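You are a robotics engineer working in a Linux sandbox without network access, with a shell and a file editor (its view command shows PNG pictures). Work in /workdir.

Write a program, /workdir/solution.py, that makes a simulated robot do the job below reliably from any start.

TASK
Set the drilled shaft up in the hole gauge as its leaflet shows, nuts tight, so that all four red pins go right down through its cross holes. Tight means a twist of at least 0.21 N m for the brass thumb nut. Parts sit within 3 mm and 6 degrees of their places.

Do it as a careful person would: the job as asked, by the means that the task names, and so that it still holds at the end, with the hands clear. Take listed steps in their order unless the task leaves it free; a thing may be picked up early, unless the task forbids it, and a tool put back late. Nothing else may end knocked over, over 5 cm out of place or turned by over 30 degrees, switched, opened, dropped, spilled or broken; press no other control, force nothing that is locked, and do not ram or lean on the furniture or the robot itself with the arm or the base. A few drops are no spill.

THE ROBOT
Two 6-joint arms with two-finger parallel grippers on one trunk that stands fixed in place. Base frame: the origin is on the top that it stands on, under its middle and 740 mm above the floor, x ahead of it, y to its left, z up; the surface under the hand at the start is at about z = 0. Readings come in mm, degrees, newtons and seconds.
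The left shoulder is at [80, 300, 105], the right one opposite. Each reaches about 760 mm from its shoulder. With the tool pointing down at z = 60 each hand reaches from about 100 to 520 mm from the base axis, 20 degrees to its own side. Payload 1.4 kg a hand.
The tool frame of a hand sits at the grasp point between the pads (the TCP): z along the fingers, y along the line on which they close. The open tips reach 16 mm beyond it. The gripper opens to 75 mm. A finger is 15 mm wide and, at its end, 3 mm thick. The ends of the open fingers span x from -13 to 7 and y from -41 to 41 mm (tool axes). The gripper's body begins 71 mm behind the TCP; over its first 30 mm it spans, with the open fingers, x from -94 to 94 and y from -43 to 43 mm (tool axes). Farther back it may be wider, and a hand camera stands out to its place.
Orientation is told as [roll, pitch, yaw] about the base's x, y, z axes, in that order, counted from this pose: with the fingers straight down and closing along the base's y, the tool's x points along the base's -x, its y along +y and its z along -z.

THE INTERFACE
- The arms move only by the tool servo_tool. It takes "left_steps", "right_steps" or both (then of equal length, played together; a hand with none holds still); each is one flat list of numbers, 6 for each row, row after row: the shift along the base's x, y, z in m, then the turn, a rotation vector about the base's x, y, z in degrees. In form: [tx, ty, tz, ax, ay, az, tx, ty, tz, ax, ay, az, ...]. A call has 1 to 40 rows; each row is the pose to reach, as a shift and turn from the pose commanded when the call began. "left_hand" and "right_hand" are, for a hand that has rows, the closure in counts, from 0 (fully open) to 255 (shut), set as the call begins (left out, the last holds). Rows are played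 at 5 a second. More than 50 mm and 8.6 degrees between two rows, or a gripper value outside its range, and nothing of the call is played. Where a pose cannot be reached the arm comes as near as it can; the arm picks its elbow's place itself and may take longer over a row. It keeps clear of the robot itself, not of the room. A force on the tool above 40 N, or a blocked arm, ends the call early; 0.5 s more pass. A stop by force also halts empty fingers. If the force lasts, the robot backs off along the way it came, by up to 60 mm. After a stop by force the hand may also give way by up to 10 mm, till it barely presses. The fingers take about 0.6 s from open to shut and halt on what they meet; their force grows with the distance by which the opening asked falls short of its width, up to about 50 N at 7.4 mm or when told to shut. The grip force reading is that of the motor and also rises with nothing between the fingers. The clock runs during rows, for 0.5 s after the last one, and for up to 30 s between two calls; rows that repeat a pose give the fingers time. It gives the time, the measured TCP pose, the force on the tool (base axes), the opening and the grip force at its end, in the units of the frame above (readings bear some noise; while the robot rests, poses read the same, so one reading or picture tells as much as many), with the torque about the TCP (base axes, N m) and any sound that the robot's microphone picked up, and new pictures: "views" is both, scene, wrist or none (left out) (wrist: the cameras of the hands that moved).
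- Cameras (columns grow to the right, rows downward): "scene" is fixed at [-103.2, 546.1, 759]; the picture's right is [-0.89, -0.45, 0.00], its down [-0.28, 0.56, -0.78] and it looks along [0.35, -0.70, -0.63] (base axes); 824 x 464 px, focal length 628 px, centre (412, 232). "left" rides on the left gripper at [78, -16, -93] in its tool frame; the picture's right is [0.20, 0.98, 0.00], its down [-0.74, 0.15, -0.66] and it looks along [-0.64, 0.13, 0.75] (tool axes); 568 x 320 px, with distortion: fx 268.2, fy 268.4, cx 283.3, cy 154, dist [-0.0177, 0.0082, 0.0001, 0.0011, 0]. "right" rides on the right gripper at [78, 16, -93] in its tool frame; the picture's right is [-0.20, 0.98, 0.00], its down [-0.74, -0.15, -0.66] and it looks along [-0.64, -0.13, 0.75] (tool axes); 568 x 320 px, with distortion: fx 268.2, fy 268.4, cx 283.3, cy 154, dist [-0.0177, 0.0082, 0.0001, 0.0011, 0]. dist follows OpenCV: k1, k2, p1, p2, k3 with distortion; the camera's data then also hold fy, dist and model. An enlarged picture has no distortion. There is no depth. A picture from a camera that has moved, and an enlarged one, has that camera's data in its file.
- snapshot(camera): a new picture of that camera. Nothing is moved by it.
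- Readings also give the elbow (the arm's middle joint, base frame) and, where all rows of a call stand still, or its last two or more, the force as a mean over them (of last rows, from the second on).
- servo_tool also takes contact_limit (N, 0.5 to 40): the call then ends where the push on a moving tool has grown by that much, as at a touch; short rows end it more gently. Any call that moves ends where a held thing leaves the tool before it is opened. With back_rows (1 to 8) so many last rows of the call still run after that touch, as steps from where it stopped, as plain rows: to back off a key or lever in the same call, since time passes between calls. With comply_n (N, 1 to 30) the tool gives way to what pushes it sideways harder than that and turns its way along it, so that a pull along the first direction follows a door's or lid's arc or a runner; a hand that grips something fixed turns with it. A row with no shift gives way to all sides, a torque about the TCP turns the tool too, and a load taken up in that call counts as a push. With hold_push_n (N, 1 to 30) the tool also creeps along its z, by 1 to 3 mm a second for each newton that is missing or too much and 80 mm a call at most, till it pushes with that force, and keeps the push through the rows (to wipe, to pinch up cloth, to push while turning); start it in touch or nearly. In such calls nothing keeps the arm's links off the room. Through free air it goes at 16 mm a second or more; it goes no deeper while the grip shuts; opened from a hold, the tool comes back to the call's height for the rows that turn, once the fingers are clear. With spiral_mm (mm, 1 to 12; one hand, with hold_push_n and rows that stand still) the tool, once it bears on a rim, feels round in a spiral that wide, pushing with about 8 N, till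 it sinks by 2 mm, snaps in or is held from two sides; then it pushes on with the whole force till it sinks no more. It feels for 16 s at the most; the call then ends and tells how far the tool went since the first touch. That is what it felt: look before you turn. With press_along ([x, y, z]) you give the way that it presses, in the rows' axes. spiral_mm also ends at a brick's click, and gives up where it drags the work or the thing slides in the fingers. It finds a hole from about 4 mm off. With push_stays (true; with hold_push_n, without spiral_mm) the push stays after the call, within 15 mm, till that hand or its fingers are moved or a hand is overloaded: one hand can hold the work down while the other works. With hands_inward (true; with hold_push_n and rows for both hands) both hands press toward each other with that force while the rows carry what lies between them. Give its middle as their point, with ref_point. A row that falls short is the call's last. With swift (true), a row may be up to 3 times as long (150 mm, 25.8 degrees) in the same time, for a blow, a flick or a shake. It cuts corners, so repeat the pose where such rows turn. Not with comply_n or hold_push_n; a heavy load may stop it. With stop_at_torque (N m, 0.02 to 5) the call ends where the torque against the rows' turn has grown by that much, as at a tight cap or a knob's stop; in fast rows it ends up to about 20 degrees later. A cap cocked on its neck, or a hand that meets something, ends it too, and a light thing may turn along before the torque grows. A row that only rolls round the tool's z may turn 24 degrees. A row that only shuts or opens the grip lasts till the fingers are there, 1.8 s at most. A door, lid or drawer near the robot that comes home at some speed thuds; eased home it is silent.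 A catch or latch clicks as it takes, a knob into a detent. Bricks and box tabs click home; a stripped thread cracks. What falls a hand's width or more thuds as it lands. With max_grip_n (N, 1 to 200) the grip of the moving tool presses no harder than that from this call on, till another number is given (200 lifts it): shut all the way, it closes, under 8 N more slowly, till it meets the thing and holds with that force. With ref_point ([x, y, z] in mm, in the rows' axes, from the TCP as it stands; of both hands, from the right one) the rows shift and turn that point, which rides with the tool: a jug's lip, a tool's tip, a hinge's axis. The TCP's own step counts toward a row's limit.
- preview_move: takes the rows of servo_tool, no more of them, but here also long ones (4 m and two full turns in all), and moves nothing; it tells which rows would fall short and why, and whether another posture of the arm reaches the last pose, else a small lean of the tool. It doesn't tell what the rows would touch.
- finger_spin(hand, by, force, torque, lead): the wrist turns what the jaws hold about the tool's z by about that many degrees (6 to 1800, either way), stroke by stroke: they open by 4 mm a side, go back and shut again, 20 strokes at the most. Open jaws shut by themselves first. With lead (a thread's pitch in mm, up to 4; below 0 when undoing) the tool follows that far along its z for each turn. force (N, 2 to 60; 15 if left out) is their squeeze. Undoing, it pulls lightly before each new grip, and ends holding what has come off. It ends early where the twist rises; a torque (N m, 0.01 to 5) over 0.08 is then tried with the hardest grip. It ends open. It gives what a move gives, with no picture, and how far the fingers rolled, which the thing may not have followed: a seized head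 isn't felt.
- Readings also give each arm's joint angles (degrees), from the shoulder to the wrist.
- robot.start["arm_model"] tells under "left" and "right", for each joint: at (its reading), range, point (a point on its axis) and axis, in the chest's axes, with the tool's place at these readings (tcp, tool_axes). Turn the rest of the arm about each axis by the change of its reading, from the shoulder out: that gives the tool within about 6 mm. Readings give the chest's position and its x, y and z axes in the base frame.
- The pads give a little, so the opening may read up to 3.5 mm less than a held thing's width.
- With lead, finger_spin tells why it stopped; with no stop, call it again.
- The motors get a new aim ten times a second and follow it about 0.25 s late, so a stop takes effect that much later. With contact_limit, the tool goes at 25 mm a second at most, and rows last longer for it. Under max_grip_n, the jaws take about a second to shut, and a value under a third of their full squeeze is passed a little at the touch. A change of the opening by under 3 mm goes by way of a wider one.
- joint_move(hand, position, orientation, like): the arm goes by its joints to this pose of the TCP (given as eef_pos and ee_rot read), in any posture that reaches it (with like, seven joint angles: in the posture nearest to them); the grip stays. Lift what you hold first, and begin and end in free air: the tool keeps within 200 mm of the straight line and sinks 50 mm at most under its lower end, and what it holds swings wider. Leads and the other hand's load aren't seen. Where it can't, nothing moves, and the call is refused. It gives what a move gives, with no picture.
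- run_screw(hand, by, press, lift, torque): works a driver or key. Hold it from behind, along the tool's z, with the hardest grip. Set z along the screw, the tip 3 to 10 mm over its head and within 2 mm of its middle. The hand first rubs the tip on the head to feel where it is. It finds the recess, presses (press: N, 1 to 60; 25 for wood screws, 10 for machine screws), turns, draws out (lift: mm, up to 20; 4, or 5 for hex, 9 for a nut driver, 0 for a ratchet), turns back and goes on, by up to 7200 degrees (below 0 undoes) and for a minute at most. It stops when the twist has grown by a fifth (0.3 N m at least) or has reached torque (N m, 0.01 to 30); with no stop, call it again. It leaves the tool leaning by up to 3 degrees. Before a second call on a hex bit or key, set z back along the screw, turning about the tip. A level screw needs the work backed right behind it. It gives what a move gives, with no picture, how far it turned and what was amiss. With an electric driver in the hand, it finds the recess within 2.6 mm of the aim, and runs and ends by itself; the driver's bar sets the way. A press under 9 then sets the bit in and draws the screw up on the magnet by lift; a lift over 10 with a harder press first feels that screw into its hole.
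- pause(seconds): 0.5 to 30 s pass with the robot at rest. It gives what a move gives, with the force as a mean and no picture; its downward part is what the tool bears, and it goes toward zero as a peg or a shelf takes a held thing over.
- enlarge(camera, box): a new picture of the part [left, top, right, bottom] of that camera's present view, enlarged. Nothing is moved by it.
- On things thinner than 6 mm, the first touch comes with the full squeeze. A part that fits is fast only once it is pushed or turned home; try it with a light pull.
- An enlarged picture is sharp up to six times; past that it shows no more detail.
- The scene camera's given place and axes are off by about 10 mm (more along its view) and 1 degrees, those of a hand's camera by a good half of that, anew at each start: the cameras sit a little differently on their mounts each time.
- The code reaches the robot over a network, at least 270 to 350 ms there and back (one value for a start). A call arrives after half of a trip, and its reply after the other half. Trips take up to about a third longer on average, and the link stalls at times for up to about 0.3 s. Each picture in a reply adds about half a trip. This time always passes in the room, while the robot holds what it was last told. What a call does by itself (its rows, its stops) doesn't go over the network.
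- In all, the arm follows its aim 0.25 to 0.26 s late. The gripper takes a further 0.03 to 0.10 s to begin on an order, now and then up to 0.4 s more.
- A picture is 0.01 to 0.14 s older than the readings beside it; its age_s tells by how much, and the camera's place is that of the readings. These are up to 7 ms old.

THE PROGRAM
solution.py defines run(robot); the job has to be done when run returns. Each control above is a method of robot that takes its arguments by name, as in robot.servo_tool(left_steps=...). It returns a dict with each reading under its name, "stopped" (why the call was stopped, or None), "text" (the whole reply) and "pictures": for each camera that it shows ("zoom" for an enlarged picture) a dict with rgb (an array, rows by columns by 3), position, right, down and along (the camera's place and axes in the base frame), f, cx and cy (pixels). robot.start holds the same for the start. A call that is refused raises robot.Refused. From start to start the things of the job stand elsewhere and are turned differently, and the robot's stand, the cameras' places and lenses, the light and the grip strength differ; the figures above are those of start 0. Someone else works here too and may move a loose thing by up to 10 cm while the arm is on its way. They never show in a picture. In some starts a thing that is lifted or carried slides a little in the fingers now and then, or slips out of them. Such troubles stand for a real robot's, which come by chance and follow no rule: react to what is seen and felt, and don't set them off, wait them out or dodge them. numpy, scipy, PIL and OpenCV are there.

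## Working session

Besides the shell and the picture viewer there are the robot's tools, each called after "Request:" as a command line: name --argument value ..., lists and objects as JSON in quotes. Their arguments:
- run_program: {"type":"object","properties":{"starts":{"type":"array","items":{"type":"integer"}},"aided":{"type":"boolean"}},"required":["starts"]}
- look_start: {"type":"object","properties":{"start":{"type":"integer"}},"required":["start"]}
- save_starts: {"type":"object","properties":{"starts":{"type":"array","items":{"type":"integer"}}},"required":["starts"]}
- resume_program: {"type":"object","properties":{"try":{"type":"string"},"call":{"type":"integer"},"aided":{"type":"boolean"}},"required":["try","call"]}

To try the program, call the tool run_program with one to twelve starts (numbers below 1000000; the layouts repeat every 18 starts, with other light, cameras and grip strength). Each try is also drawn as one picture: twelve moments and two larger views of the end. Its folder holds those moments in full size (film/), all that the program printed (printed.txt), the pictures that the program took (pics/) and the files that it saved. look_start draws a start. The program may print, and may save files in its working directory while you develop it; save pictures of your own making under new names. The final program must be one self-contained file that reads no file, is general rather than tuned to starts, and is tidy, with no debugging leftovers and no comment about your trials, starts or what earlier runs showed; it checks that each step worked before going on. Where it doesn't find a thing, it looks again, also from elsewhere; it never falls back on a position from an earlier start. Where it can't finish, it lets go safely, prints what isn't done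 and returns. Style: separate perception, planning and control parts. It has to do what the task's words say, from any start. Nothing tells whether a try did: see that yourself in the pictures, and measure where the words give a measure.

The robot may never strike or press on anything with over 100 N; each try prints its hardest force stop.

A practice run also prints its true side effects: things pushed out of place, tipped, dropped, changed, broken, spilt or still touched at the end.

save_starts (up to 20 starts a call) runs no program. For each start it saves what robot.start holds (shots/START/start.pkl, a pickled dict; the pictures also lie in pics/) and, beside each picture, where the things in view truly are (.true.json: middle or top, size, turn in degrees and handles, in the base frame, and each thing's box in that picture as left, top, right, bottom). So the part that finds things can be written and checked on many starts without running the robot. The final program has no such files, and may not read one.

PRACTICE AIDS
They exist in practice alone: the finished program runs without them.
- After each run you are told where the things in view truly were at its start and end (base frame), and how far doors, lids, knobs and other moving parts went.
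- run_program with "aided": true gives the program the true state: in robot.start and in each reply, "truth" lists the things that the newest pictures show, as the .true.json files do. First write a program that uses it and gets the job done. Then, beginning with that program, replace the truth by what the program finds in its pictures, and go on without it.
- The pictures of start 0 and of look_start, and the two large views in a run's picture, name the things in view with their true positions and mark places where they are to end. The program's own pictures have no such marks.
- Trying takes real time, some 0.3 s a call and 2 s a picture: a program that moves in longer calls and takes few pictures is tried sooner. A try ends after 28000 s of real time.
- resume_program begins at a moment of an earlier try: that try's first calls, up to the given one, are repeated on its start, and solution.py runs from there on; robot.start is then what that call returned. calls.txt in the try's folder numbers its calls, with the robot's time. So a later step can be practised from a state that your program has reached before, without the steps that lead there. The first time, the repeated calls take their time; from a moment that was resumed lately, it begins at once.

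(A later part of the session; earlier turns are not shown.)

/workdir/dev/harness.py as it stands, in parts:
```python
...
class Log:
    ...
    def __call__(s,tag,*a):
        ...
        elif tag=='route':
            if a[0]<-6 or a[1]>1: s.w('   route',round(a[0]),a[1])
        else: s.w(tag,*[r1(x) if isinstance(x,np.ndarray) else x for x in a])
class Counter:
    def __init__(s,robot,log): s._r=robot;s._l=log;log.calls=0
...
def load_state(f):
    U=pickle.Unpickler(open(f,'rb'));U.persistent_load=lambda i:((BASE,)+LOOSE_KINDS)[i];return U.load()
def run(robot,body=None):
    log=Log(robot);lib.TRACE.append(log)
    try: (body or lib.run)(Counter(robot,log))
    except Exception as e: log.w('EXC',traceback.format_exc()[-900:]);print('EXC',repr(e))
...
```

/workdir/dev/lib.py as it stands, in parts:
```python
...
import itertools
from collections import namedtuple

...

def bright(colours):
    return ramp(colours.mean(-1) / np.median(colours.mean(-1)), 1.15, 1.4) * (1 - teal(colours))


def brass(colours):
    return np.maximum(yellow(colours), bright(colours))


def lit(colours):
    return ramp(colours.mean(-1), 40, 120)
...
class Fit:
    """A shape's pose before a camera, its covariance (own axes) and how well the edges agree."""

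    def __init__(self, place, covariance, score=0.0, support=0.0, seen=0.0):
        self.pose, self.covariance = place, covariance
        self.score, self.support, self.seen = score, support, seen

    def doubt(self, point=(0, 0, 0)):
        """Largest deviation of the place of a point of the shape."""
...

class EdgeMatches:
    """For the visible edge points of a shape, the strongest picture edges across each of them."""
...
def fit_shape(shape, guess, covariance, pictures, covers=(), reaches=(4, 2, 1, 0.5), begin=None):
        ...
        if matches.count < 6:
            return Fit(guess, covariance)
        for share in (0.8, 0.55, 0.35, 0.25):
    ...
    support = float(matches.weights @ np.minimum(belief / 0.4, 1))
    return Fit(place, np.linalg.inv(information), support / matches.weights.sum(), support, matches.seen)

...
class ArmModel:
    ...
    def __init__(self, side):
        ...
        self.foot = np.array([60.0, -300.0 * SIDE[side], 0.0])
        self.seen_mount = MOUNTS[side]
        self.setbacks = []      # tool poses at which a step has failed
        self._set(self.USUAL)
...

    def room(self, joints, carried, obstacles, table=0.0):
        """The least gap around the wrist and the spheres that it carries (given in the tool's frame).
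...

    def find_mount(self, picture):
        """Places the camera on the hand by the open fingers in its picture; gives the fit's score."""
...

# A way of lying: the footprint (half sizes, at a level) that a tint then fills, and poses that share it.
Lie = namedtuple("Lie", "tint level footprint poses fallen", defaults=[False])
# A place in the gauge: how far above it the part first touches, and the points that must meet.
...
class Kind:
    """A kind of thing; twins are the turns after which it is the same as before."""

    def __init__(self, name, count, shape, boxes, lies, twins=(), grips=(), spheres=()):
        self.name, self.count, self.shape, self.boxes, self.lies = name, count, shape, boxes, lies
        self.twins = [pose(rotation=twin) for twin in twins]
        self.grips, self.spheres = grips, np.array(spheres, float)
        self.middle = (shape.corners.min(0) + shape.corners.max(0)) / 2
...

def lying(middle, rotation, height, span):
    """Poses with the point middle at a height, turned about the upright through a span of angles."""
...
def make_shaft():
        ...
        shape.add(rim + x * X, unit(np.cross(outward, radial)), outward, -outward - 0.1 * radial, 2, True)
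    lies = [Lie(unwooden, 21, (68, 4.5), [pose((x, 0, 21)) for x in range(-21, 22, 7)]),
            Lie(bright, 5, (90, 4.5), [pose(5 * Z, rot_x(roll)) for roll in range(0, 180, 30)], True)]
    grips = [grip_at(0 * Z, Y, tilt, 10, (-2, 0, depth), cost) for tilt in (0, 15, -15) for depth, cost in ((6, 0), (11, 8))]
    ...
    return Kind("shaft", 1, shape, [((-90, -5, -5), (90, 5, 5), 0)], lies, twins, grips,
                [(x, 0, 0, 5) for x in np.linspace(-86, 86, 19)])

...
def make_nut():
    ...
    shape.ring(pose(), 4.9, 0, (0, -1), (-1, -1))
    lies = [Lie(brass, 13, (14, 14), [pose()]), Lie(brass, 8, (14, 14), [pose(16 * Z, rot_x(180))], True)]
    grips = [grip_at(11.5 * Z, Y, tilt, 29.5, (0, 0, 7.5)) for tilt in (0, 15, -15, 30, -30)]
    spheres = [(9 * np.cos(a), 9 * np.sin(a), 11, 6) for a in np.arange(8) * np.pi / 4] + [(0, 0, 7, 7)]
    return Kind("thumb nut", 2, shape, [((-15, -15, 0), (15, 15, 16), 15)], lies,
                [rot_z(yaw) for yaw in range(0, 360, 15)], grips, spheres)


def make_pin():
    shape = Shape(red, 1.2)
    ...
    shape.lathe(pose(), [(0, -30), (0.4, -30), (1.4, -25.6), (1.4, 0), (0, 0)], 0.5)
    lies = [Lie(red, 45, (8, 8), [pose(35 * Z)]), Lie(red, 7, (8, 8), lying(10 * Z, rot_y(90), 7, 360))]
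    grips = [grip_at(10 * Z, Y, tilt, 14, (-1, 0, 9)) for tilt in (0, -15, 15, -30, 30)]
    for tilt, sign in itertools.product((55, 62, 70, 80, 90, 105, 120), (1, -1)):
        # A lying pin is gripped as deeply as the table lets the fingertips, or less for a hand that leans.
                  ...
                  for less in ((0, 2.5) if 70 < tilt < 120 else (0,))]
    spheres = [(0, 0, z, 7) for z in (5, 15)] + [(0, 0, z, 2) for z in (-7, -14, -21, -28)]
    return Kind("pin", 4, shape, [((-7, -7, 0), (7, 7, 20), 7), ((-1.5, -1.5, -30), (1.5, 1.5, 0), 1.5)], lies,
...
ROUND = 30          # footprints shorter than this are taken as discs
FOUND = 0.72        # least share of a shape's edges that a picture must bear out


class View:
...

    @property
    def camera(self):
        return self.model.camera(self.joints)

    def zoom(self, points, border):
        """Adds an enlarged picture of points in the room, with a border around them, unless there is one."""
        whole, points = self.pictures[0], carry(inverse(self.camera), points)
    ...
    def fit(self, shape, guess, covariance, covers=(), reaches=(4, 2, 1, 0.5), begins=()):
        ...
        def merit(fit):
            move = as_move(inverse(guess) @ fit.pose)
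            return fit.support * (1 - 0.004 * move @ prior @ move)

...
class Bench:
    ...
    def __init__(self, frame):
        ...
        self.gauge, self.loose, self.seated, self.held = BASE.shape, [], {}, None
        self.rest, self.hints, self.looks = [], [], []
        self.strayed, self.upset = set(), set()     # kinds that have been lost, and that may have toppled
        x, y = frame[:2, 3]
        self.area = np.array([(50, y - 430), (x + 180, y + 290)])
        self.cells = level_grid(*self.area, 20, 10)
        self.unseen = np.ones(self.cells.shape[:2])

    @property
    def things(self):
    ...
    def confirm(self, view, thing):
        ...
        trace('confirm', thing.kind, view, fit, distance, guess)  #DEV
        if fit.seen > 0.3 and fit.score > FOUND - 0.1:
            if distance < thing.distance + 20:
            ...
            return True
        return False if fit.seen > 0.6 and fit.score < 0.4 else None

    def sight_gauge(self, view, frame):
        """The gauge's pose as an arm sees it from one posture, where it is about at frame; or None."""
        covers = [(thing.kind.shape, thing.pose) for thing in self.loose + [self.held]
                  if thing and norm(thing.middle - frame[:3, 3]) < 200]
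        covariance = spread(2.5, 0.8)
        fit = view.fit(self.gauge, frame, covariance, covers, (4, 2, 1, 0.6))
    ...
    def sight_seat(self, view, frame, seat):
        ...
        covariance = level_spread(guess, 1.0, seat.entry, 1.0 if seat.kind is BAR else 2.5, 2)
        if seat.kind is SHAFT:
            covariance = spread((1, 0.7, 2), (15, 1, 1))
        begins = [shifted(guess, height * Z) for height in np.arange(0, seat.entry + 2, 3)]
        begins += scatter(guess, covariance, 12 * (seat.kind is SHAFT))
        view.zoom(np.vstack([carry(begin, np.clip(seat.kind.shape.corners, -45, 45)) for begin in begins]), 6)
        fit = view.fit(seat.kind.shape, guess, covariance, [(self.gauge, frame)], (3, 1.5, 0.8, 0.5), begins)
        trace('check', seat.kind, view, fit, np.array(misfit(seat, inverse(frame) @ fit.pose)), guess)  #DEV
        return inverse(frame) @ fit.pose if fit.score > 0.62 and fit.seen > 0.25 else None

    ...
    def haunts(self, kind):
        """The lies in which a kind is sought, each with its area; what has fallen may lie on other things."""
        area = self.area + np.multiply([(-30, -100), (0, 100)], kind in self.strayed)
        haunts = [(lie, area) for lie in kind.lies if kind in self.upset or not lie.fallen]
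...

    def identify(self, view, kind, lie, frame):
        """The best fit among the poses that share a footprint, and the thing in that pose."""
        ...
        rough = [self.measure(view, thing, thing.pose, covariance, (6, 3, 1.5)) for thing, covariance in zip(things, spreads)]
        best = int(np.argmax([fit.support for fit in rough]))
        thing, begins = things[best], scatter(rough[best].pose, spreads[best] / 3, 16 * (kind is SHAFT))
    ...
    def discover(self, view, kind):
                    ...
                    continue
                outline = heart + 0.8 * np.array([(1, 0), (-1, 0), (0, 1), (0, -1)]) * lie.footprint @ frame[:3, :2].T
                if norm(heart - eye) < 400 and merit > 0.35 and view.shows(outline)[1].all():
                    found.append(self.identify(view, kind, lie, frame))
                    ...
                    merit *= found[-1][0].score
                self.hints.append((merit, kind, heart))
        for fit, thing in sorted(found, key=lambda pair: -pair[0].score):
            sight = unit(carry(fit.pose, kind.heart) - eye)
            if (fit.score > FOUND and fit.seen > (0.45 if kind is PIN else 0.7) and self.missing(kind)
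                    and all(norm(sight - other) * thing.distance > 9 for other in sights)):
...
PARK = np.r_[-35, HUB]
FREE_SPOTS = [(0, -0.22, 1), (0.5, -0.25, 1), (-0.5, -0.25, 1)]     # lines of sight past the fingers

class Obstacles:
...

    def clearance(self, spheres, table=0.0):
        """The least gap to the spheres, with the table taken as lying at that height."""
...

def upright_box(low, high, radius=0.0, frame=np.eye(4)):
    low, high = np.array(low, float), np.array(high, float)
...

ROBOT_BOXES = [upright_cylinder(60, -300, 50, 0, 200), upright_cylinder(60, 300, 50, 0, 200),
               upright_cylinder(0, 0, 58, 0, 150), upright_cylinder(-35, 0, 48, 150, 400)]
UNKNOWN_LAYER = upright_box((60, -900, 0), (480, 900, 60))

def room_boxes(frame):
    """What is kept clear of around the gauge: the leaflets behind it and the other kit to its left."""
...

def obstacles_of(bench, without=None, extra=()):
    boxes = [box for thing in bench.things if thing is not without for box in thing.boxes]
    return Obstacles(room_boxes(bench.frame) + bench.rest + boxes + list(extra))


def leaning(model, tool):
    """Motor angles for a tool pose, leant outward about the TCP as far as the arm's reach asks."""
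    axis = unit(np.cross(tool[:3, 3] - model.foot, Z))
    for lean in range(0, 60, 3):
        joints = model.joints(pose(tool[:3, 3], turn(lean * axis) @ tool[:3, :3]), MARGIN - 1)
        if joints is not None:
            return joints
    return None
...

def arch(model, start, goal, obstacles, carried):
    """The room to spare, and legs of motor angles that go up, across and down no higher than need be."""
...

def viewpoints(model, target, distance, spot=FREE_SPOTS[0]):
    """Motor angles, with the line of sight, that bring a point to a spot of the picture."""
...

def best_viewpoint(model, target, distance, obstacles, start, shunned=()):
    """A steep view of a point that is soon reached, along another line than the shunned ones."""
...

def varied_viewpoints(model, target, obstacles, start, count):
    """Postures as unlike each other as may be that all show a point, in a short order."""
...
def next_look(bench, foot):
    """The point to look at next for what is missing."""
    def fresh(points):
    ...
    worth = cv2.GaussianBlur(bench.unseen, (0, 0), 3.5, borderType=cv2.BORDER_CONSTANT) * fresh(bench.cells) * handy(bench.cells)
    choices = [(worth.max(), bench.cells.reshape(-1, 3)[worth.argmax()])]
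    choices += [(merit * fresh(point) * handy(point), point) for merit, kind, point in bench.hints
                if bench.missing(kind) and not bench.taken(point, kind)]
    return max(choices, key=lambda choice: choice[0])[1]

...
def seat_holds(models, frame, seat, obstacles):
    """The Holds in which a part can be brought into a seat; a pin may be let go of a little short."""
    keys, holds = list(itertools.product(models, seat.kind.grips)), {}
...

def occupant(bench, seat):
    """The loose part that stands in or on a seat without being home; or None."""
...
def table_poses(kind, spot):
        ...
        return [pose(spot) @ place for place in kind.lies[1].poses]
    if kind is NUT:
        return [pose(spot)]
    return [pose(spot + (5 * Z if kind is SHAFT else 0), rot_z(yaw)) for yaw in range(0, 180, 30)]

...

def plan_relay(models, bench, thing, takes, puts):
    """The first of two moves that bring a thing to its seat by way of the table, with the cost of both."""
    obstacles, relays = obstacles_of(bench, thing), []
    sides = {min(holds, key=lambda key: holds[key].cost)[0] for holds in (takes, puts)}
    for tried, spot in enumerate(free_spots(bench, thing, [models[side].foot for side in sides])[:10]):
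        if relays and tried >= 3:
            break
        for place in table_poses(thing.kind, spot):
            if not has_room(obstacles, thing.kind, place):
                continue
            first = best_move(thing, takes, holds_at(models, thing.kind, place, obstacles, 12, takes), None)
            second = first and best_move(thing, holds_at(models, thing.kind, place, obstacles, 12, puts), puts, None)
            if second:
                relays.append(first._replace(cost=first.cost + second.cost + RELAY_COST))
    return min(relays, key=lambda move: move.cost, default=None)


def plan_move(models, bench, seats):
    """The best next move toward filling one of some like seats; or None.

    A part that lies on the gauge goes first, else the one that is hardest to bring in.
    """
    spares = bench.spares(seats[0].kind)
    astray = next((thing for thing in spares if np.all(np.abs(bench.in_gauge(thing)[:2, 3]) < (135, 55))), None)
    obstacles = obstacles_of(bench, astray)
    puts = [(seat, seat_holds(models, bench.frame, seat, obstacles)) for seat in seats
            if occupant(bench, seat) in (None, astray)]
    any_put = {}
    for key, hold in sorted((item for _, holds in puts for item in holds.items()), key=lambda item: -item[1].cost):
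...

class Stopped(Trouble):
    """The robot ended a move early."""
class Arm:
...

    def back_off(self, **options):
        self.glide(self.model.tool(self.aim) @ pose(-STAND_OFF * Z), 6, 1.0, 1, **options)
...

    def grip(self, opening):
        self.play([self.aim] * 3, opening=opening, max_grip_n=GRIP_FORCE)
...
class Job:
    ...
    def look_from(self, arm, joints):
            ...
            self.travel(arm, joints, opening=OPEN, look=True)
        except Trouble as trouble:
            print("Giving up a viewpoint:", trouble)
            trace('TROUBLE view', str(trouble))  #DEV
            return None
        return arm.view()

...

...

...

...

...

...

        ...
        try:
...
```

```bash
cd /workdir/dev; cp -r src src_015; cat ed.py; python3 - <<'E'
from ed import *
# ---- gaps
between('    def room(self, joints, carried, obstacles, table=0.0):','    def find_mount(', '''    def gaps(self, joints, carried, obstacles, table=0.0):
        """Gaps around the wrist and the spheres that it carries: first to the robot itself, then to each obstacle."""
        _, _, wrist, roll, tool = (self.stand @ frame for frame in arm_frames(self.side, joints + self._bend(joints)))
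        spheres = np.vstack([np.c_[carry(tool, carried[:, :3]), carried[:, 3]],
                             np.r_[wrist[:3, 3], 45], np.r_[roll[:3, 3], 48]])
        shoulder, elbow, _, _, read = arm_frames(self.side, joints)
        points = carry(read @ inverse(tool), spheres[:, :3])
        own = min((line_distances(points, a, b) - spheres[:, 3]).min() - bound
                  for a, b, bound in self.bounds + [(shoulder[:3, 3], elbow[:3, 3], 52)])
        return np.r_[own, obstacles.gaps(spheres, table)]

    def room(self, joints, carried, obstacles, table=0.0):
        return float(self.gaps(joints, carried, obstacles, table).min())

''')
sub('''        self.seen_mount = MOUNTS[side]
''','''        other = self.foot * (1, -1, 1)
        # Lines (end, end, distance) off which the robot keeps this hand: its foot, the parked arm, trunk and mast.
        self.bounds = [(self.foot, self.foot + 70 * Z, 98), (other, other + 70 * Z, 84),
                       (other + 105 * Z, other + 370 * Z, 68), (0 * Z, 110 * Z, 62),
                       (np.array([-21, 0, 117]), np.array([-168, 0, 563]), 30)]
        self.seen_mount = MOUNTS[side]
''')
between('    def clearance(self, spheres, table=0.0):','def upright_box(','''    def gaps(self, spheres, table=0.0):
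        """The gaps, up to 40, from the spheres to the table (taken as lying at that height) and to each box."""
        middle = spheres[:, :3].mean(0)
        size = (np.linalg.norm(spheres[:, :3] - middle, axis=1) + spheres[:, 3]).max()
        gaps = self._distances(middle[None])[:, 0] - size
        near = gaps < 40
        if near.any():
            gaps[near] = (self._distances(spheres[:, :3], near) - spheres[:, 3]).min(1)
        return np.minimum(np.r_[(spheres[:, 2] - spheres[:, 3]).min() - table, gaps], 40)

    def clearance(self, spheres, table=0.0):
        return float(self.gaps(spheres, table).min())


''')
sub('''ROBOT_BOXES = [upright_cylinder(60, -300, 50, 0, 200), upright_cylinder(60, 300, 50, 0, 200),
               upright_cylinder(0, 0, 58, 0, 150), upright_cylinder(-35, 0, 48, 150, 400)]''',
'''ROBOT_BOXES = [upright_cylinder(60, -300, 50, 0, 100), upright_cylinder(60, 300, 50, 0, 100),
               upright_cylinder(0, 0, 55, 0, 110)]''')
sub('for lean in range(0, 60, 3):','for lean in itertools.chain(np.arange(0, 6, 0.5), range(6, 60, 3)):')
between('def arch(model, start, goal, obstacles, carried):','def viewpoints(','''def arch(model, start, goal, spare_room):
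    """The room to spare, and legs of motor angles that go up, across and down no higher than need be."""
    ends = [model.tool(joints) for joints in (start, goal)]
    best, most = [], -np.inf
    for height in (0, 70, 100, 130, 160, 200, 250, 300):
        climbs = [straight(model, end, shifted(end, (height - end[2, 3]) * Z), 20) if height > end[2, 3] + 5 else []
                  for end in ends]
        if any(climb is None for climb in climbs) or (height and not any(climbs)):
            continue
        up, down = [start] + climbs[0], climbs[1][::-1] + [goal]
        across = list(np.linspace(up[-1], down[0], 2 + int(np.abs((up[-1] - down[0]) * (3, 3, 3, 2, 2, 1)).max() / 9)))
        spare = min(map(spare_room, up[1:] + across + down[:-1]))
        if spare > most:
            best, most = [leg for leg in (up, across, down) if len(leg) > 1], spare
        if spare >= 0:
            break
    return most, best


def via_postures(start, goal):
    """High postures by way of which an arm may get from one posture to another; the plainest first."""
    for shoulder, wrist in itertools.product((0, 20), (0, 0.5, 1)):
        for share in (0.5, 0, 1):
            mixed, hub = start + share * (goal - start), np.r_[0, HUB] + shoulder * np.array([0, 1, -1.5, 0.5, 0, 0])
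            yield np.r_[np.clip(mixed[0], -90, 70), hub[1:3], (hub + wrist * (mixed - hub))[3:]]


def route(model, start, goal, obstacles, carried):
    """Legs of motor angles to a goal; None if there is no room.

    The way keeps well clear of each obstacle, but for the stretch near an end that is itself close to it.
    """
    ends = np.array([model.tool(joints)[:3, 3] for joints in (start, goal)])
    rooms = np.array([model.gaps(joints, carried, obstacles) for joints in (start, goal)])
    ample, least = np.r_[10, [25] * (rooms.shape[1] - 1)], np.minimum(rooms.min(0) - 2, 2)

    def spare_room(joints):
        gaps = model.gaps(joints, carried, obstacles)
        distances = np.linalg.norm(ends - model.tool(joints)[:3, 3], axis=1, keepdims=True)
        return -np.inf if np.any(gaps < least) else (gaps - np.minimum((rooms + 0.25 * distances).min(0), ample)).min() + 2

    spare, legs = arch(model, start, goal, spare_room)
    for tried, via in enumerate(via_postures(start, goal)):
        if spare > -6 - tried:
            break
        (first, there), (second, on) = arch(model, start, via, spare_room), arch(model, via, goal, spare_room)
        if min(first, second) > spare:
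            spare, legs = min(first, second), there + on
    trace('route', spare, tried + 1)  #DEV
    return legs or None


''')
E
grep -n "room(" src/*.py | grep -v "def \|has_room"
```

```text
import glob
def sub(old,new,count=1):
    hits=[f for f in glob.glob('/workdir/dev/src/*.py') if old in open(f).read()]
    assert len(hits)==1,(hits,old)
    s=open(hits[0]).read();assert count==0 or s.count(old)==count,(s.count(old),old)
    open(hits[0],'w').write(s.replace(old,new))
def between(a,b,new):
    hits=[f for f in glob.glob('/workdir/dev/src/*.py') if a in open(f).read()]
    assert len(hits)==1,(hits,a)
    s=open(hits[0]).read();assert s.count(a)==1,a;i=s.index(a);j=s.index(b,i+len(a)) if b else len(s)
    open(hits[0],'w').write(s[:i]+new+s[j:])
src/50_routes.py:160:            if model.room(joints, hand, obstacles) > 20:
src/50_routes.py:172:                     if abs(joints[4] - 90) < 40 and model.room(joints, hand, obstacles) > 20]
src/55_plan.py:50:        room = min(model.room(joints, hand, obstacles, -12) for joints in way)
src/55_plan.py:195:            if any(joints is None for joints in postures) or model.room(postures[1], hand, obstacles) < 3:
```

```bash
cd /workdir/dev; for s in 22 34 0; do echo == $s; grep -E -B1 "TROUBLE" ../runs/015_start$s/log.txt | grep -v "^--" | grep -v "no pin was\|no free way.*XX\|MOVE.*None\|search" | sed 's/, /,/g' | cut -c1-175 | head -24; done
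```

```text
== 22
1132 short ["row 6 (row 6: the arm would meet the robot's body; short by 5.0 mm and 1.0 degrees)"] [96.5,-21.9,146.6,58.4,125.9,90.5]
1132 TROUBLE the left arm fell short of a pose
1135 short ["row 1 (row 1: the arm would meet the robot's body; short by 3.0 mm and 0.0 degrees)"] [96.7,-22.3,146.8,58.4,125.9,90.5]
1135 TROUBLE the left arm fell short of a pose
1169    route -28 4
1169 TROUBLE the right arm finds no free way
== 34
1204 short ['row 12 (row 12: the arm would meet the other arm; short by 5.0 mm and 2.0 degrees)'] [83.5,55.0,34.2,85.2,89.7,54.2]
1204 TROUBLE the left arm fell short of a pose
1240 short ["row 2 (row 2: the arm would meet the robot's body; short by 3.0 mm and 1.0 degrees)"] [100.9,-14.0,139.0,60.9,94.9,-43.9]
1240 TROUBLE the right arm fell short of a pose
1244 STOP right stopped in row 4 (right hand): the arm was blocked (arm near the robot's body); the commanded pose is now the measured one 50.6 [81.0,-161.1,40.1]
1244 TROUBLE the right arm was stopped in row 4 (right hand): the arm was blocked (arm near the robot's body); the commanded pose is now the measured one
1256 STOP right stopped in row 8 (right hand): the arm was blocked (arm near the robot's body); the commanded pose is now the measured one 21.5 [46.8,-97.8,109.5]
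1256 TROUBLE the right arm was stopped in row 8 (right hand): the arm was blocked (arm near the robot's body); the commanded pose is now the measured one
== 0
1159 short ["row 17 (row 17: the arm would meet the robot's body; short by 7.0 mm and 4.0 degrees)"] [98.2,-6.4,100.9,71.5,89.7,-9.4]
1159 TROUBLE the right arm fell short of a pose
1161 short ["row 2 (row 2: the arm would meet the robot's body; short by 3.0 mm and 1.0 degrees)"] [98.1,-7.0,101.5,71.1,89.7,-9.5]
1161 TROUBLE the right arm fell short of a pose
1162 short ["row 2 (row 2: the arm would meet the robot's body; short by 4.0 mm and 1.0 degrees)"] [98.1,-7.5,102.1,70.6,89.7,-9.9]
1162 TROUBLE the right arm fell short of a pose
1366 STOP right stopped in row 34 (right hand): the held thing left the tool; the commanded pose is now the measured one 0.0 [206.2,-185.5,270.3]
1366 TROUBLE the right arm was stopped in row 34 (right hand): the held thing left the tool; the commanded pose is now the measured one
1367 TROUBLE the right arm cannot reach [ 203. -194.  277.]
```

```bash
cd /workdir/dev; python3 - <<'E'
from ed import *
# ---- tints, fit merit
sub('''def lit(colours):''','''def gleam(colours):
    """Narrow streaks of a picture that are brighter than what lies beside them."""
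    return ramp(cv2.morphologyEx(colours.mean(-1), cv2.MORPH_TOPHAT, np.ones((15, 15))), 8, 30)


def lit(colours):''')
sub('''def bright(colours):
    return ramp(colours.mean(-1) / np.median(colours.mean(-1)), 1.15, 1.4) * (1 - teal(colours))


def brass(colours):
    return np.maximum(yellow(colours), bright(colours))
''','''def brass(colours):
    bright = ramp(colours.mean(-1) / np.median(colours.mean(-1)), 1.15, 1.4)
    return np.maximum(yellow(colours), bright * (1 - teal(colours)))
''')
between('''    def doubt(self, point''','''class EdgeMatches''','''    @property
    def merit(self):
        return self.support * self.score


''')
sub('''    """A shape's pose before a camera, its covariance (own axes) and how well the edges agree."""

    def __init__(self, place, covariance, score=0.0, support=0.0, seen=0.0):
        self.pose, self.covariance = place, covariance
        self.score, self.support, self.seen = score, support, seen
''','''    """A shape's pose, the share and the weight of its edges that a picture bears out, and the share in sight."""

    def __init__(self, place, score=0.0, support=0.0, seen=0.0):
        self.pose, self.score, self.support, self.seen = place, score, support, seen
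''')
sub('return Fit(guess, covariance)','return Fit(guess)')
sub('return Fit(place, np.linalg.inv(information), support','return Fit(place, support')
sub('return fit.support * (1 - 0.004 * move @ prior @ move)','return fit.merit * (1 - 0.008 * move @ prior @ move)')
sub('best = int(np.argmax([fit.support for fit in rough]))','best = int(np.argmax([fit.merit for fit in rough]))')
# ---- kinds
sub('''    """A kind of thing; twins are the turns after which it is the same as before."""

    def __init__(self, name, count, shape, boxes, lies, twins=(), grips=(), spheres=()):
        self.name, self.count, self.shape, self.boxes, self.lies = name, count, shape, boxes, lies
        self.twins = [pose(rotation=twin) for twin in twins]
''','''    """A kind of thing.

    twins are the turns after which it is the same as before; found is the least share of its edges that a
    picture must bear out; makeshifts are (pose, penalty) in which it may be left in a seat if no hand gets it home.
    """

    def __init__(self, name, count, shape, boxes, lies, twins=(), grips=(), spheres=(), found=0.72, makeshifts=()):
        self.name, self.count, self.shape, self.boxes, self.lies = name, count, shape, boxes, lies
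        self.twins, self.found, self.makeshifts = [pose(rotation=twin) for twin in twins], found, list(makeshifts)
''')
sub('Lie(bright, 5, (90, 4.5)','Lie(gleam, 5, (90, 4.5)')
sub('''                [(x, 0, 0, 5) for x in np.linspace(-86, 86, 19)])''','''                [(x, 0, 0, 5) for x in np.linspace(-86, 86, 19)], 0.56,
                [(pose(rotation=rot_x(sign * roll)), 150 + 2 * roll) for roll in (20, 40, 60) for sign in (1, -1)])''')
sub('''    lies = [Lie(brass, 13, (14, 14), [pose()]), Lie(brass, 8, (14, 14), [pose(16 * Z, rot_x(180))], True)]
    grips = [grip_at(11.5 * Z, Y, tilt, 29.5, (0, 0, 7.5)) for tilt in (0, 15, -15, 30, -30)]
''','''    middle = 11.5 * Z
    lies = [Lie(brass, 13, (14, 14), [pose()]),
            Lie(brass, 14, (12, 12), lying(middle, rot_x(90), 14.8, 360), True),
            Lie(brass, 14, (13, 13), lying(middle, rot_x(46.7), 13.8, 360), True),
            Lie(brass, 8, (14, 14), lying(middle, rot_x(180), 4.5, 1), True)]
    grips = [grip_at(middle, Y, tilt, 29.5, (0, 0, 7.5)) for tilt in sorted(range(-135, 136, 15), key=abs)]
    grips += [low_grip(middle, 180 + tilt, tilt, 29.5, 4.5) for tilt in range(-60, 61, 15)]
''')
between('''    for tilt, sign in itertools.product((55, 62''','''    spheres = [(0, 0, z, 7)''','''    grips += [low_grip(11 * Z, sign * tilt, sign * (tilt - 90), 14, 7, less) for sign in (1, -1)
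              for tilt in (55, 62, 70, 80, 90, 105, 120) for less in ((0, 2.5) if 70 < tilt < 120 else (0,))]
''')
sub('''def lying(middle''','''def low_grip(bite, tilt, lean, width, height, less=0.0):
    """A grip of a point at a height over the table, as deep as the fingertips of a leaning hand may go, or less."""
    down = rot_y(-lean) @ Z
    side = (3 * down[0] - 1) * X
    depth = ((FINGER_TIP - side) @ down).max() - height + 0.6
    return grip_at(bite, Y, tilt, width, side + (depth + less) / down[2] * Z, 6 * less)


def lying(middle''')
sub('''                [rot_z(yaw) for yaw in range(0, 360, 15)], grips, spheres)


BASE''','''                [rot_z(yaw) for yaw in range(0, 360, 15)], grips, spheres,
                makeshifts=[(pose(short * Z), 3 * short) for short in (4, 8)])


BASE''')
# ---- bench
sub('''FOUND = 0.72        # least share of a shape's edges that a picture must bear out
''','')
sub('''        self.area = np.array([(50, y - 430), (x + 180, y + 290)])
        self.cells = level_grid(*self.area, 20, 10)
        self.unseen = np.ones(self.cells.shape[:2])
''','''        self.area = np.array([(50, y - 430), (x + 180, y + 290)])
        self.outskirts = self.area + [(-60, -140), (20, 140)]
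        self.cells = level_grid(*self.outskirts, 20, 10)
        self.unseen = np.all((self.cells[..., :2] >= self.area[0]) & (self.cells[..., :2] <= self.area[1]), axis=-1) * 1.0
''')
sub("fit.score > FOUND - 0.1:","fit.score > thing.kind.found - 0.1:")
sub("return False if fit.seen > 0.6 and fit.score < 0.4 else None","return False if fit.seen > 0.6 and fit.score < 0.55 * thing.kind.found and distance < 290 else None")
sub('''    def sight_gauge(self, view, frame):
        """The gauge's pose as an arm sees it from one posture, where it is about at frame; or None."""
        covers = [(thing.kind.shape, thing.pose) for thing in self.loose + [self.held]
                  if thing and norm(thing.middle - frame[:3, 3]) < 200]
''','''    def sight_gauge(self, view, frame, seat=None):
        """The gauge's pose as a view shows it, where it is about at frame and a seat may be filled; or None."""
        covers = [(thing.kind.shape, thing.pose) for thing in self.loose + [self.held]
                  if thing and norm(thing.middle - frame[:3, 3]) < 200]
        covers += [(seat.kind.shape, frame @ seat.pose)] if seat else []
''')
sub('''        if seat.kind is SHAFT:
            covariance = spread((1, 0.7, 2), (15, 1, 1))
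        begins = [shifted(guess, height * Z) for height in np.arange(0, seat.entry + 2, 3)]
        begins += scatter(guess, covariance, 12 * (seat.kind is SHAFT))
''','''        begins = [shifted(guess, height * Z) for height in np.arange(0, seat.entry + 2, 3)]
        if seat.kind is SHAFT:
            covariance = spread((1, 0.7, 2), (40, 1, 1))
            begins += [guess @ pose(rotation=rot_x(roll)) for roll in range(-90, 90, 10)]
''')
sub("return inverse(frame) @ fit.pose if fit.score > 0.62 and fit.seen > 0.25 else None","return inverse(frame) @ fit.pose if fit.score > seat.kind.found - 0.1 and fit.seen > 0.25 else None")
between('''        area = self.area + np.multiply(''','''    def identify(''','''        area = self.outskirts if kind in self.strayed else self.area
        if kind not in self.upset or kind is HOLDER:
            return [(lie, area) for lie in kind.lies if not lie.fallen]
        plate = Thing(BASE, self.frame).corners[:, :2]
        floors = [(0, area), (PLATE, plate)]
        floors += [(thing.corners[:, 2].max(), thing.corners[:, :2]) for thing in self.spares(HOLDER) + self.spares(BAR)]
        floors += [(level, plate) for level, there in ((PLATE + 31, kind in (BAR, SHAFT)), (BAR_LEVEL + 12, "bar" in self.seated))
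                   if there]
        return [(lie._replace(level=lie.level + top, poses=[shifted(place, top * Z) for place in lie.poses]),
                 (outline.min(0), outline.max(0))) for top, outline in floors for lie in kind.lies if lie.upright <= (top == 0)]

''')
sub('''Lie = namedtuple("Lie", "tint level footprint poses fallen", defaults=[False])''','''Lie = namedtuple("Lie", "tint level footprint poses fallen kept", defaults=[False, False])''')
sub("if lie.upright <= (top == 0)]","if not (top and lie.kept)]")
sub("# A way of lying: the footprint (half sizes, at a level) that a tint then fills, and poses that share it.","""# A way of lying: the footprint (half sizes, at a level) that a tint then fills, the poses that share it, and
# whether it comes only from a fall, or from being kept in a holder.""")
sub("[pose((x, 0, 21)) for x in range(-21, 22, 7)]),","[pose((x, 0, 21)) for x in range(-21, 22, 7)], kept=True),")
sub("Lie(red, 45, (8, 8), [pose(35 * Z)]), ","Lie(red, 45, (8, 8), [pose(35 * Z)], kept=True), ")
sub('''                outline = heart + 0.8 * np.array([(1, 0), (-1, 0), (0, 1), (0, -1)]) * lie.footprint @ frame[:3, :2].T
                if norm(heart - eye) < 400 and merit > 0.35 and view.shows(outline)[1].all():''','''                outline = np.array([(1, 0), (-1, 0), (0, 1), (0, -1)]) * lie.footprint @ frame[:3, :2].T
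                if norm(heart - eye) < 400 and merit > 0.35 and view.shows(heart + 0.8 * outline)[1].all():''')
sub("self.hints.append((merit, kind, heart))","self.hints.append((merit, kind, heart + 1.15 * outline))")
sub("if (fit.score > FOUND and","if (fit.score > kind.found and")
sub('''        self.hints, self.looks = [], []''','''        self.hints, self.looks = [], []

    def doubt(self, kind):
        """Makes the next search for a kind go over everything anew."""
        self.strayed.add(kind)
        self.upset.add(kind)
        self.unseen[:] = 1
        self.hints, self.looks = [], []''')
# ---- viewpoints, keep-out
between('''def room_boxes(frame):''','''def leaning(''','''def obstacles_of(bench, without=None, extra=()):
    """The known things, the leaflets behind the gauge, and the other kit to its left unless a thing lies on that."""
    frame = bench.frame
    kit = [upright_box((-900, -130, 0), (-294, 130, 40), 0, frame), upright_box((-340, 75, 0), (-302, 115, 100), 0, frame),
           upright_box((-900, -130, 0), (-400, 130, 145), 0, frame)]
    kit = [box for box in kit if not without or Obstacles([box]).clearance(np.r_[without.middle, 0][None], -99) > 5]
    leaflets = upright_box((-900, 0, 0), (300, 30, 330), 0, frame @ pose(186 * Y, rot_x(-25)))
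    boxes = [box for thing in bench.things if thing is not without for box in thing.boxes]
    return Obstacles(ROBOT_BOXES + [leaflets] + kit + bench.rest + boxes + list(extra))


''')
sub("FREE_SPOTS = [(0, -0.22, 1), (0.5, -0.25, 1), (-0.5, -0.25, 1)]","FREE_SPOTS = [(0, -0.22, 1), (0, -0.36, 1), (0.5, -0.25, 1), (-0.5, -0.25, 1)]")
between('''def best_viewpoint(''','''def varied_viewpoints(''','''def best_viewpoint(model, points, distance, obstacles, start, shunned=()):
    """A steep view of all of some points, or else of their middle, along another line than the shunned ones."""
    def cost(candidate):
        joints, sight = candidate
        return (angle_between(sight, -Z) + 0.08 * np.abs(joints - start).sum()
                + 2 * sum(max(0, 35 - angle_between(sight, other)) for other in shunned))

    def shows_all(joints):
        near = carry(inverse(model.tool(joints)), points)
        seen = carry(inverse(model.mount), near)
        return np.all(np.abs(seen[:, :2]) < seen[:, 2:] * (0.98, 0.53)) and not fingers.hides(model.mount[:3, 3], near, 2).any()

    hand, fingers = hand_spheres(OPEN), finger_cover(OPEN)
    for partly, further, spot in itertools.product((False, True), (0, 40, -40, 100, -80), FREE_SPOTS):
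        for joints, sight in sorted(viewpoints(model, np.mean(points, axis=0), distance + further, spot), key=cost):
            if (partly or shows_all(joints)) and model.room(joints, hand, obstacles) > 20:
                return joints, sight
    return None, None


''')
sub('''    """The point to look at next for what is missing."""''','''    """The points to look at next for what is missing."""''')
sub('''    choices = [(worth.max(), bench.cells.reshape(-1, 3)[worth.argmax()])]
    choices += [(merit * fresh(point) * handy(point), point) for merit, kind, point in bench.hints
                if bench.missing(kind) and not bench.taken(point, kind)]
''','''    choices = [(worth.max(), bench.cells.reshape(-1, 1, 3)[worth.argmax()])]
    for merit, kind, outline in bench.hints:
        heart = outline.mean(0)
        if bench.missing(kind) and not bench.taken(heart, kind):
            choices.append((merit * fresh(heart) * handy(heart), outline))
''')
# ---- holds
sub('''        room = min(model.room(joints, hand, obstacles, -12) for joints in way)
        if room > (1 if exact else -6):''','''        gaps = np.min([model.gaps(joints, hand, obstacles, -12) for joints in way], axis=0)
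        room = gaps.min()
        if gaps[0] > 0 and room > (1 if exact else -6):''')
between('''    """The Holds in which a part can be brought into a seat; a pin''','''def occupant(''','''    """The Holds in which a part can be brought into a seat."""
    keys, holds = list(itertools.product(models, seat.kind.grips)), {}
    for change, penalty in [(pose(), 0)] + seat.kind.makeshifts:
        found = holds_at(models, seat.kind, frame @ seat.pose @ change, obstacles, seat.entry + HOVER - change[2, 3], keys, True)
        holds.update({key: hold._replace(cost=hold.cost + penalty) for key, hold in found.items()})
        keys = [key for key in keys if key not in holds]
    return holds


''')
sub('''    if kind is NUT:
        return [pose(spot)]
''','''    if kind is NUT:
        return [pose(spot) @ place for lie in kind.lies[:2] for place in lie.poses]
''')
between('''def plan_relay(''','''def plan_move(''','''def plan_relay(models, bench, thing, takes, puts):
    """The first of the moves that bring a thing to its seat by one stop on the table, or else by two; or None."""
    def cost(start, end):
        move = best_move(thing, start, end, None)
        return move.cost + RELAY_COST if move else np.inf

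    kind, obstacles, relays = thing.kind, obstacles_of(bench, thing), []
    first, last = (models[min(holds, key=lambda key: holds[key].cost)[0]].foot for holds in (takes, puts))
    choices = [free_spots(bench, thing, feet) for feet in ([first, last], [last], [first])]
    spots = list(dict.fromkeys(tuple(spot) for row in zip(*choices) for spot in row))
    for keys, most in ((list({**takes, **puts}), 12), (None, 6)):
        stops = []
        for tried, spot in enumerate(spots[:most]):
            if relays and tried >= 3:
                break
            stops += [holds_at(models, kind, place, obstacles, 12, keys) for place in table_poses(kind, np.array(spot))
                      if has_room(obstacles, kind, place)]
            onward = [cost(stop, puts) for stop in stops]
            if keys is None:
                onward = [min(cost(stop, other) + rest for other, rest in zip(stops, onward)) for stop in stops]
            moves = [(best_move(thing, takes, stop, None), rest) for stop, rest in zip(stops, onward) if rest < np.inf]
            relays = [move._replace(cost=move.cost + rest) for move, rest in moves if move]
        if relays:
            return min(relays, key=lambda move: move.cost)
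    return None


''')
# ---- arm
between('''    def back_off(self, **options):''','''    def grip(self''','''    def draw_away(self, tool, *manner, **options):
        """Glides toward a tool pose as far as the arm reaches."""
        start = self.model.tool(self.aim)
        for share in (1, 0.7, 0.4):
            if straight(self.model, start, blend(start, tool, share), 2):
                return self.glide(blend(start, tool, share), *manner, **options)

    def back_off(self, **options):
        self.draw_away(self.model.tool(self.aim) @ pose(-STAND_OFF * Z), 6, 1.0, 1, **options)

    def rise(self, height, **options):
        self.draw_away(shifted(self.model.tool(self.aim), height * Z), 4, **options)

''')
sub('''class Stopped(Trouble):''','''class Deadlock(Exception):
    """Nothing more can be done for the job."""


class Stopped(Trouble):''')
# ---- job
sub('''    def look_at(self, arm, target, distance, shunned=()):
        """A view of a point and its line of sight; None for what the arm has no way to get."""
        joints, sight = best_viewpoint(arm.model, target, distance''','''    def look_at(self, arm, points, distance, shunned=()):
        """A view of some points and its line of sight; None for what the arm has no way to get."""
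        joints, sight = best_viewpoint(arm.model, points, distance''')
sub("self.look_at(arm, np.array([x, y, 0.0]), 300)","self.look_at(arm, [(x, y, 0.0)], 300)")
sub('''raise Trouble("the hands' pictures''','''raise Deadlock("the hands' pictures''')
sub('''raise Trouble("the gauge's base was not found")''','''raise Deadlock("the gauge's base was not found")''')
sub('''            target = next_look(bench, (self.active or self.arms["right"]).model.foot)
''','''            points = next_look(bench, (self.active or self.arms["right"]).model.foot)
            target = points.mean(0)
''')
sub("self.look_at(self.nearest_arm(target), target, 200 if shunned else 260, shunned)","self.look_at(self.nearest_arm(target), points, 200 if shunned else 260, shunned)")
sub("self.look_at(self.nearest_arm(target), target, 190, shunned)","self.look_at(self.nearest_arm(target), [target], 190, shunned)")
sub("frame = view and bench.sight_gauge(view, bench.frame)","frame = view and bench.sight_gauge(view, bench.frame, seat)")
sub('''        floor = ON_STUD - 2 if seat.kind is NUT else short
''','''        seat = seat._replace(pose=shifted(goal, -short * Z))
        floor = ON_STUD - 2 if seat.kind is NUT else short
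''')
sub("return frame @ shifted(goal, (height - short) * Z) @ inverse(arm.load)","return frame @ shifted(seat.pose, height * Z) @ inverse(arm.load)")
sub('''            for attempt in range(6):
''','''            for allowed in (0.7, 0.85, 1, 1.2, 1.5, 2, 3):
''')
sub("if aside < 0.7 + 0.15 * attempt:","if aside < allowed:")
sub('''        self.search(kind)
        trace('plan', self)  #DEV
''','''        if not self.find(seats):
            return
        trace('plan', self)  #DEV
''')
sub('''    # ---- Picking up and putting down
''','''    def find(self, seats):
        """Makes sure that a part for some like seats is known; gives False if one turns out to be in its seat."""
        kind = seats[0].kind
        for _ in range(3):
            self.search(kind)
            if self.bench.spares(kind):
                return True
            if any(self.inspect(seat) for seat in seats):
                return False
            self.bench.doubt(kind)
        raise Deadlock("no %s was found" % kind.name)

    # ---- Picking up and putting down
''')
sub('''            raise Trouble("no %s was found that a hand can bring in" % kind.name)''','''            raise Trouble("no hand can bring in the %s" % kind.name)''')
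between('''            seat = self.move and self.move.seat
''','''    def withdraw(''','''            if thing:
                self.trace_fall(thing)

    def trace_fall(self, thing):
        """Notes a part that has left the hand; one that fell by the gauge may be in its seat, or have hit the shaft."""
        bench, seat = self.bench, self.move.seat
        if not (seat and misfit(seat, bench.in_gauge(thing))[0] < 15 and self.inspect(seat)):
            bench.lose(thing, thing.middle, True)
        if thing.kind is BAR and norm(bench.in_gauge(thing)[:2, 3]) < 220:
            self.recheck(STEPS[1])

    def recheck(self, seats):
        for seat in seats:
            if seat.name in self.bench.seated and not self.inspect(seat):
                self.bench.lose(Thing(seat.kind, pose()), carry(self.bench.frame, seat.pose[:3, 3]), True)

    def fill(self):
        """Works at the first step that has empty seats until none is left."""
        troubled, tries = False, Counter()
        while troubled or self.undone():
            seats = next(filter(None, ([seat for seat in step if seat in self.undone()] for step in STEPS)), SEATS)
            tries[seats[0].name] += 1
            if tries[seats[0].name] > 25:
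                raise Deadlock("too many tries at the " + seats[0].name)
            try:
                self.recover() if troubled else self.advance(seats)
                troubled = False
            except Trouble as trouble:
                print("Trying again:", trouble)
                trace('TROUBLE', str(trouble))  #DEV
                troubled = True

    def assemble(self):
        self.fill()
        self.recheck(STEPS[-1])
        self.fill()

''')
sub('''            seats = next(filter(None, ([seat for seat in step if seat in self.undone()] for step in STEPS)), SEATS)
''','''            empty = self.undone() or SEATS[-1:]
            seats = [seat for seat in empty if seat.kind is empty[0].kind]
''')
sub("return [seat.name for seat in SEATS if not (self.bench","return [seat for seat in SEATS if not (self.bench")
sub('''    except Trouble as trouble:
        print("Stopping:", trouble)
    job.withdraw()
    print("Not done: " + ", ".join(job.undone()) if job.undone() else "The shaft is set up, with all four pins down.")''','''    except (Trouble, Deadlock) as reason:
        print("Stopping:", reason)
    job.withdraw()
    undone = ", ".join(seat.name for seat in job.undone())
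    print("Not done: " + undone if undone else "The shaft is set up, with all four pins down.")''')
sub("from collections import namedtuple","from collections import Counter, namedtuple")
E
sed -i 's/^class Counter:/class Calls:/; s/(Counter(robot,log))/(Calls(robot,log))/; s/job.assemble();job.withdraw();print(.undone.,job.undone())/job.assemble();job.withdraw();print("undone",len(job.undone()))/' harness.py
python3 build.py; cat > t_g.py <<'E'
from lib import *
for tilt, sign in itertools.product((55, 70, 90, 120), (1, -1)):
    down = rot_y(sign * (90 - tilt)) @ Z
    side = (3 * down[0] - 1) * X
    depth = ((FINGER_TIP - side) @ down).max() - 6.4
    print(np.abs(grip_at(11 * Z, Y, sign * tilt, 14, side + depth / down[2] * Z).tool-low_grip(11 * Z, sign * tilt, sign * (tilt - 90), 14, 7).tool).max(),end=' ')
P=NUT.lies[3].poses[0]
for g in NUT.grips[-9:]:
    T=P@g.tool;print(round(carry(T,FINGER_TIP)[:,2].min(),2),round(angle_between(T[:3,2],-Z)),end=' | ')
print([round(carry(l.poses[0],NUT.shape.corners)[:,2].min(),2) for l in NUT.lies])
E
python3 t_g.py
```

```text
0.0 0.0 0.0 0.0 0.0 0.0 0.0 0.0 0.6 60 | 0.6 45 | 0.6 30 | 0.6 15 | 0.6 0 | 0.6 15 | 0.6 30 | 0.6 45 | 0.6 60 | [np.float64(0.0), np.float64(0.2), np.float64(0.09), np.float64(-0.0)]
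```

```bash
cd /workdir/dev; python3 - <<'E'
from ed import *
sub("if tries[seats[0].name] > 25:","if tries[seats[0].name] > 30:")
s=open('harness.py').read()
s=s.replace('''U.persistent_load=lambda i:((BASE,)+LOOSE_KINDS)[i];return U.load()''','''U.persistent_load=lambda i:((BASE,)+LOOSE_KINDS)[i];st=U.load()
    for h,m in st['models'].items(): m.bounds=ArmModel(h).bounds
    b=st['bench']
    if not hasattr(b,'outskirts'): n=Bench(b.frame);b.outskirts,b.cells,b.unseen,b.hints=n.outskirts,n.cells,n.unseen,[]
    return st
def arm_drops(log):
    f='/workdir/dev/drops.txt';todo=open(f).read().split() if os.path.exists(f) else [];follow=lib.Arm.follow;rng=np.random.default_rng()
    def dropping(arm,legs,pace=40,**o):
        name=arm.load is not None and log.job.bench.held.kind.name.replace(' ','_')
        if name not in todo: return follow(arm,legs,pace,**o)
        todo.remove(name);legs=[[arm.aim]+list(legs[0])]+list(legs[1:]);P=[j for leg in legs for j in arm.timed(leg,pace)]
        n=max(1,int(len(P)*rng.uniform(.15,.9)));arm.play(P[:n]);log.w('DROP',name,(arm.tool@arm.load)[:3,3].round())
        arm.play((P[n:]+P[-1:]*2)[:2],opening=arm.opening+10);arm.grip(0);raise Stopped('emulated slip')
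    lib.Arm.follow=dropping''')
s=s.replace("log=Log(robot);lib.TRACE.append(log)","log=Log(robot);lib.TRACE.append(log);arm_drops(log)")
s=s.replace("if a[0]<-6 or a[1]>1: s.w('   route',round(a[0]),a[1])","if a[0]<-6 or a[1]>1: s.w('   route %.0f'%a[0],a[1])")
open('harness.py','w').write(s)
E
python3 build.py; cat > t_r.py <<'E'
from harness import *
import time,lib
np.set_printoptions(precision=1,suppress=True,linewidth=200)
lib.TRACE.append(lambda t,*a: print('  ',t,a) if t=='route' else 0)
def desc(m):
    tl=lambda h:angle_between((h.pose@m.grip.tool)[:3,2],-Z)*(1 if (h.pose@m.grip.tool)[2,0]>-.05 else -1)
    return m and '%s c%.0f from %s tilt %.0f>%.0f w%.0f %s up %s'%(m.side,m.cost,m.thing.pose[:3,3].round(),tl(m.take),tl(m.put),m.grip.width,m.seat.name if m.seat else 'relay %s'%m.put.pose[:3,3].round(),m.put.pose[2,:3].round(2))
def chain(models,b,seats):
    for i in range(5):
        t=time.time();m=plan_move(models,b,seats);print(desc(m),'%.1fs'%(time.time()-t))
        if not m: return
        md=models[m.side];ob=obstacles_of(b,m.thing);k=m.thing.kind
        carried=np.vstack([hand_spheres(m.grip.width),np.c_[carry(inverse(m.grip.tool),k.spheres[:,:3]),k.spheres[:,3]]])
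        route(md,leaning(md,shifted(m.take.pose,20*Z)@m.grip.tool),leaning(md,shifted(m.put.pose,(m.seat.entry+13 if m.seat else 18)*Z)@m.grip.tool),ob,carried)
        m.thing.pose=m.put.pose
        if m.seat and misfit(m.seat,b.in_gauge(m.thing))[0]<1: return
if __name__=='__main__':
  for f in ('015_start23/state_219','015_start23/state_199','015_start23/state_106','015_start20/state_84'):
    st=load_state('/workdir/runs/%s.pkl'%f);b=st['bench'];models=st['models']
    for m in models.values(): m.setbacks=[]
    print(f);chain(models,b,STEPS[0][:1])
  v=b.spares(VEE)[0];b.loose=[t for t in b.loose if t.kind is not VEE or t is v]
  for lie in VEE.lies[1:]:
    v.pose=pose((250,-350,0))@lie.poses[1];print('vee');chain(models,b,STEPS[0][:1])
  b.loose.remove(v)
  for s in STEPS[0]: b.mark(s,True)
  v=b.spares(SHAFT)[0]
  for i in (1,2,3):
    v.pose=pose((250,-390,0),rot_z(40*i))@SHAFT.lies[1].poses[i];print('shaft');chain(models,b,STEPS[1])
  b.loose.remove(v)
  for s in STEPS[1]+STEPS[2]: b.mark(s,True)
  v=b.spares(NUT)[0];b.loose=[t for t in b.loose if t.kind is not NUT or t is v]
  for lie in NUT.lies:
    v.pose=pose((250,-350,0))@lie.poses[-1];print('nut');chain(models,b,STEPS[3][:1])
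E
python3 t_r.py
```

```text
015_start23/state_219
None 29.1s
015_start23/state_199
right c119 from [ 186. -552.   13.] tilt -47>45 w46 relay [ 300. -442.    0.] up [0. 0. 1.] 4.3s
   route (np.float64(8.78191820392199), 1)
right c22 from [ 300. -442.    0.] tilt 15>15 w46 vee block 1 up [0. 0. 1.] 0.5s
   route (np.float64(-0.4279871633207577), 1)
015_start23/state_106
right c20 from [ 294. -383.   -1.] tilt 16>15 w46 vee block 1 up [0. 0. 1.] 0.7s
   route (np.float64(-0.4279871633207577), 1)
015_start20/state_84
right c54 from [ 189. -263.    0.] tilt 30>30 w46 vee block 1 up [0. 0. 1.] 0.7s
   route (np.float64(-4.4934809099252675), 1)
vee
None 18.1s
vee
right c88 from [ 242. -337.   23.] tilt 45>-45 w20 vee block 1 up [0. 0. 1.] 0.2s
   route (np.float64(-0.13356176872811076), 1)
vee
right c168 from [ 250. -350.   30.] tilt 45>-45 w20 relay [150. -49.  23.] up [0. 1. 0.] 2.8s
   route (np.float64(13.514812707520548), 1)
left c70 from [150. -49.  23.] tilt -45>45 w20 vee block 1 up [0. 0. 1.] 0.4s
   route (np.float64(-0.5759679231327048), 1)
shaft
right c44 from [ 250. -390.    5.] tilt 0>30 w10 shaft up [0. 0. 1.] 1.7s
   route (np.float64(0.9091039141633619), 1)
shaft
right c248 from [ 250. -390.    5.] tilt 0>40 w10 shaft up [-0.   0.3  0.9] 13.3s
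   route (np.float64(1.0511200787613806), 1)
right c26 from [282. -54.  44.] tilt 0>20 w10 shaft up [0. 0. 1.] 1.9s
   route (np.float64(1.4415525472210629), 1)
shaft
right c311 from [ 250. -390.    5.] tilt 0>30 w10 shaft up [-0.   0.9  0.5] 12.0s
   route (np.float64(0.909103914163472), 1)
right c78 from [282. -54.  44.] tilt 20>40 w10 shaft up [0. 0. 1.] 1.7s
   route (np.float64(-0.9221521650492157), 1)
nut
right c7 from [ 250. -350.    0.] tilt 0>0 w30 thumb nut 1 up [0. 0. 1.] 1.9s
   route (np.float64(0.6729531997319604), 1)
nut
right c52 from [ 256. -340.   15.] tilt -30>60 w30 thumb nut 1 up [0. 0. 1.] 2.0s
   route (np.float64(1.5471311647016819), 1)
nut
right c28 from [ 254. -343.    6.] tilt 32>-15 w30 thumb nut 1 up [0. 0. 1.] 1.9s
   route (np.float64(9.895783807880875), 1)
nut
right c153 from [ 250. -350.   16.] tilt -45>45 w30 relay [ 350. -320.   15.] up [1. 0. 0.] 5.7s
   route (np.float64(1.2627156678540246), 1)
right c53 from [ 350. -320.   15.] tilt -30>60 w30 thumb nut 1 up [0. 0. 1.] 1.4s
   route (np.float64(12.274696196620226), 1)
```

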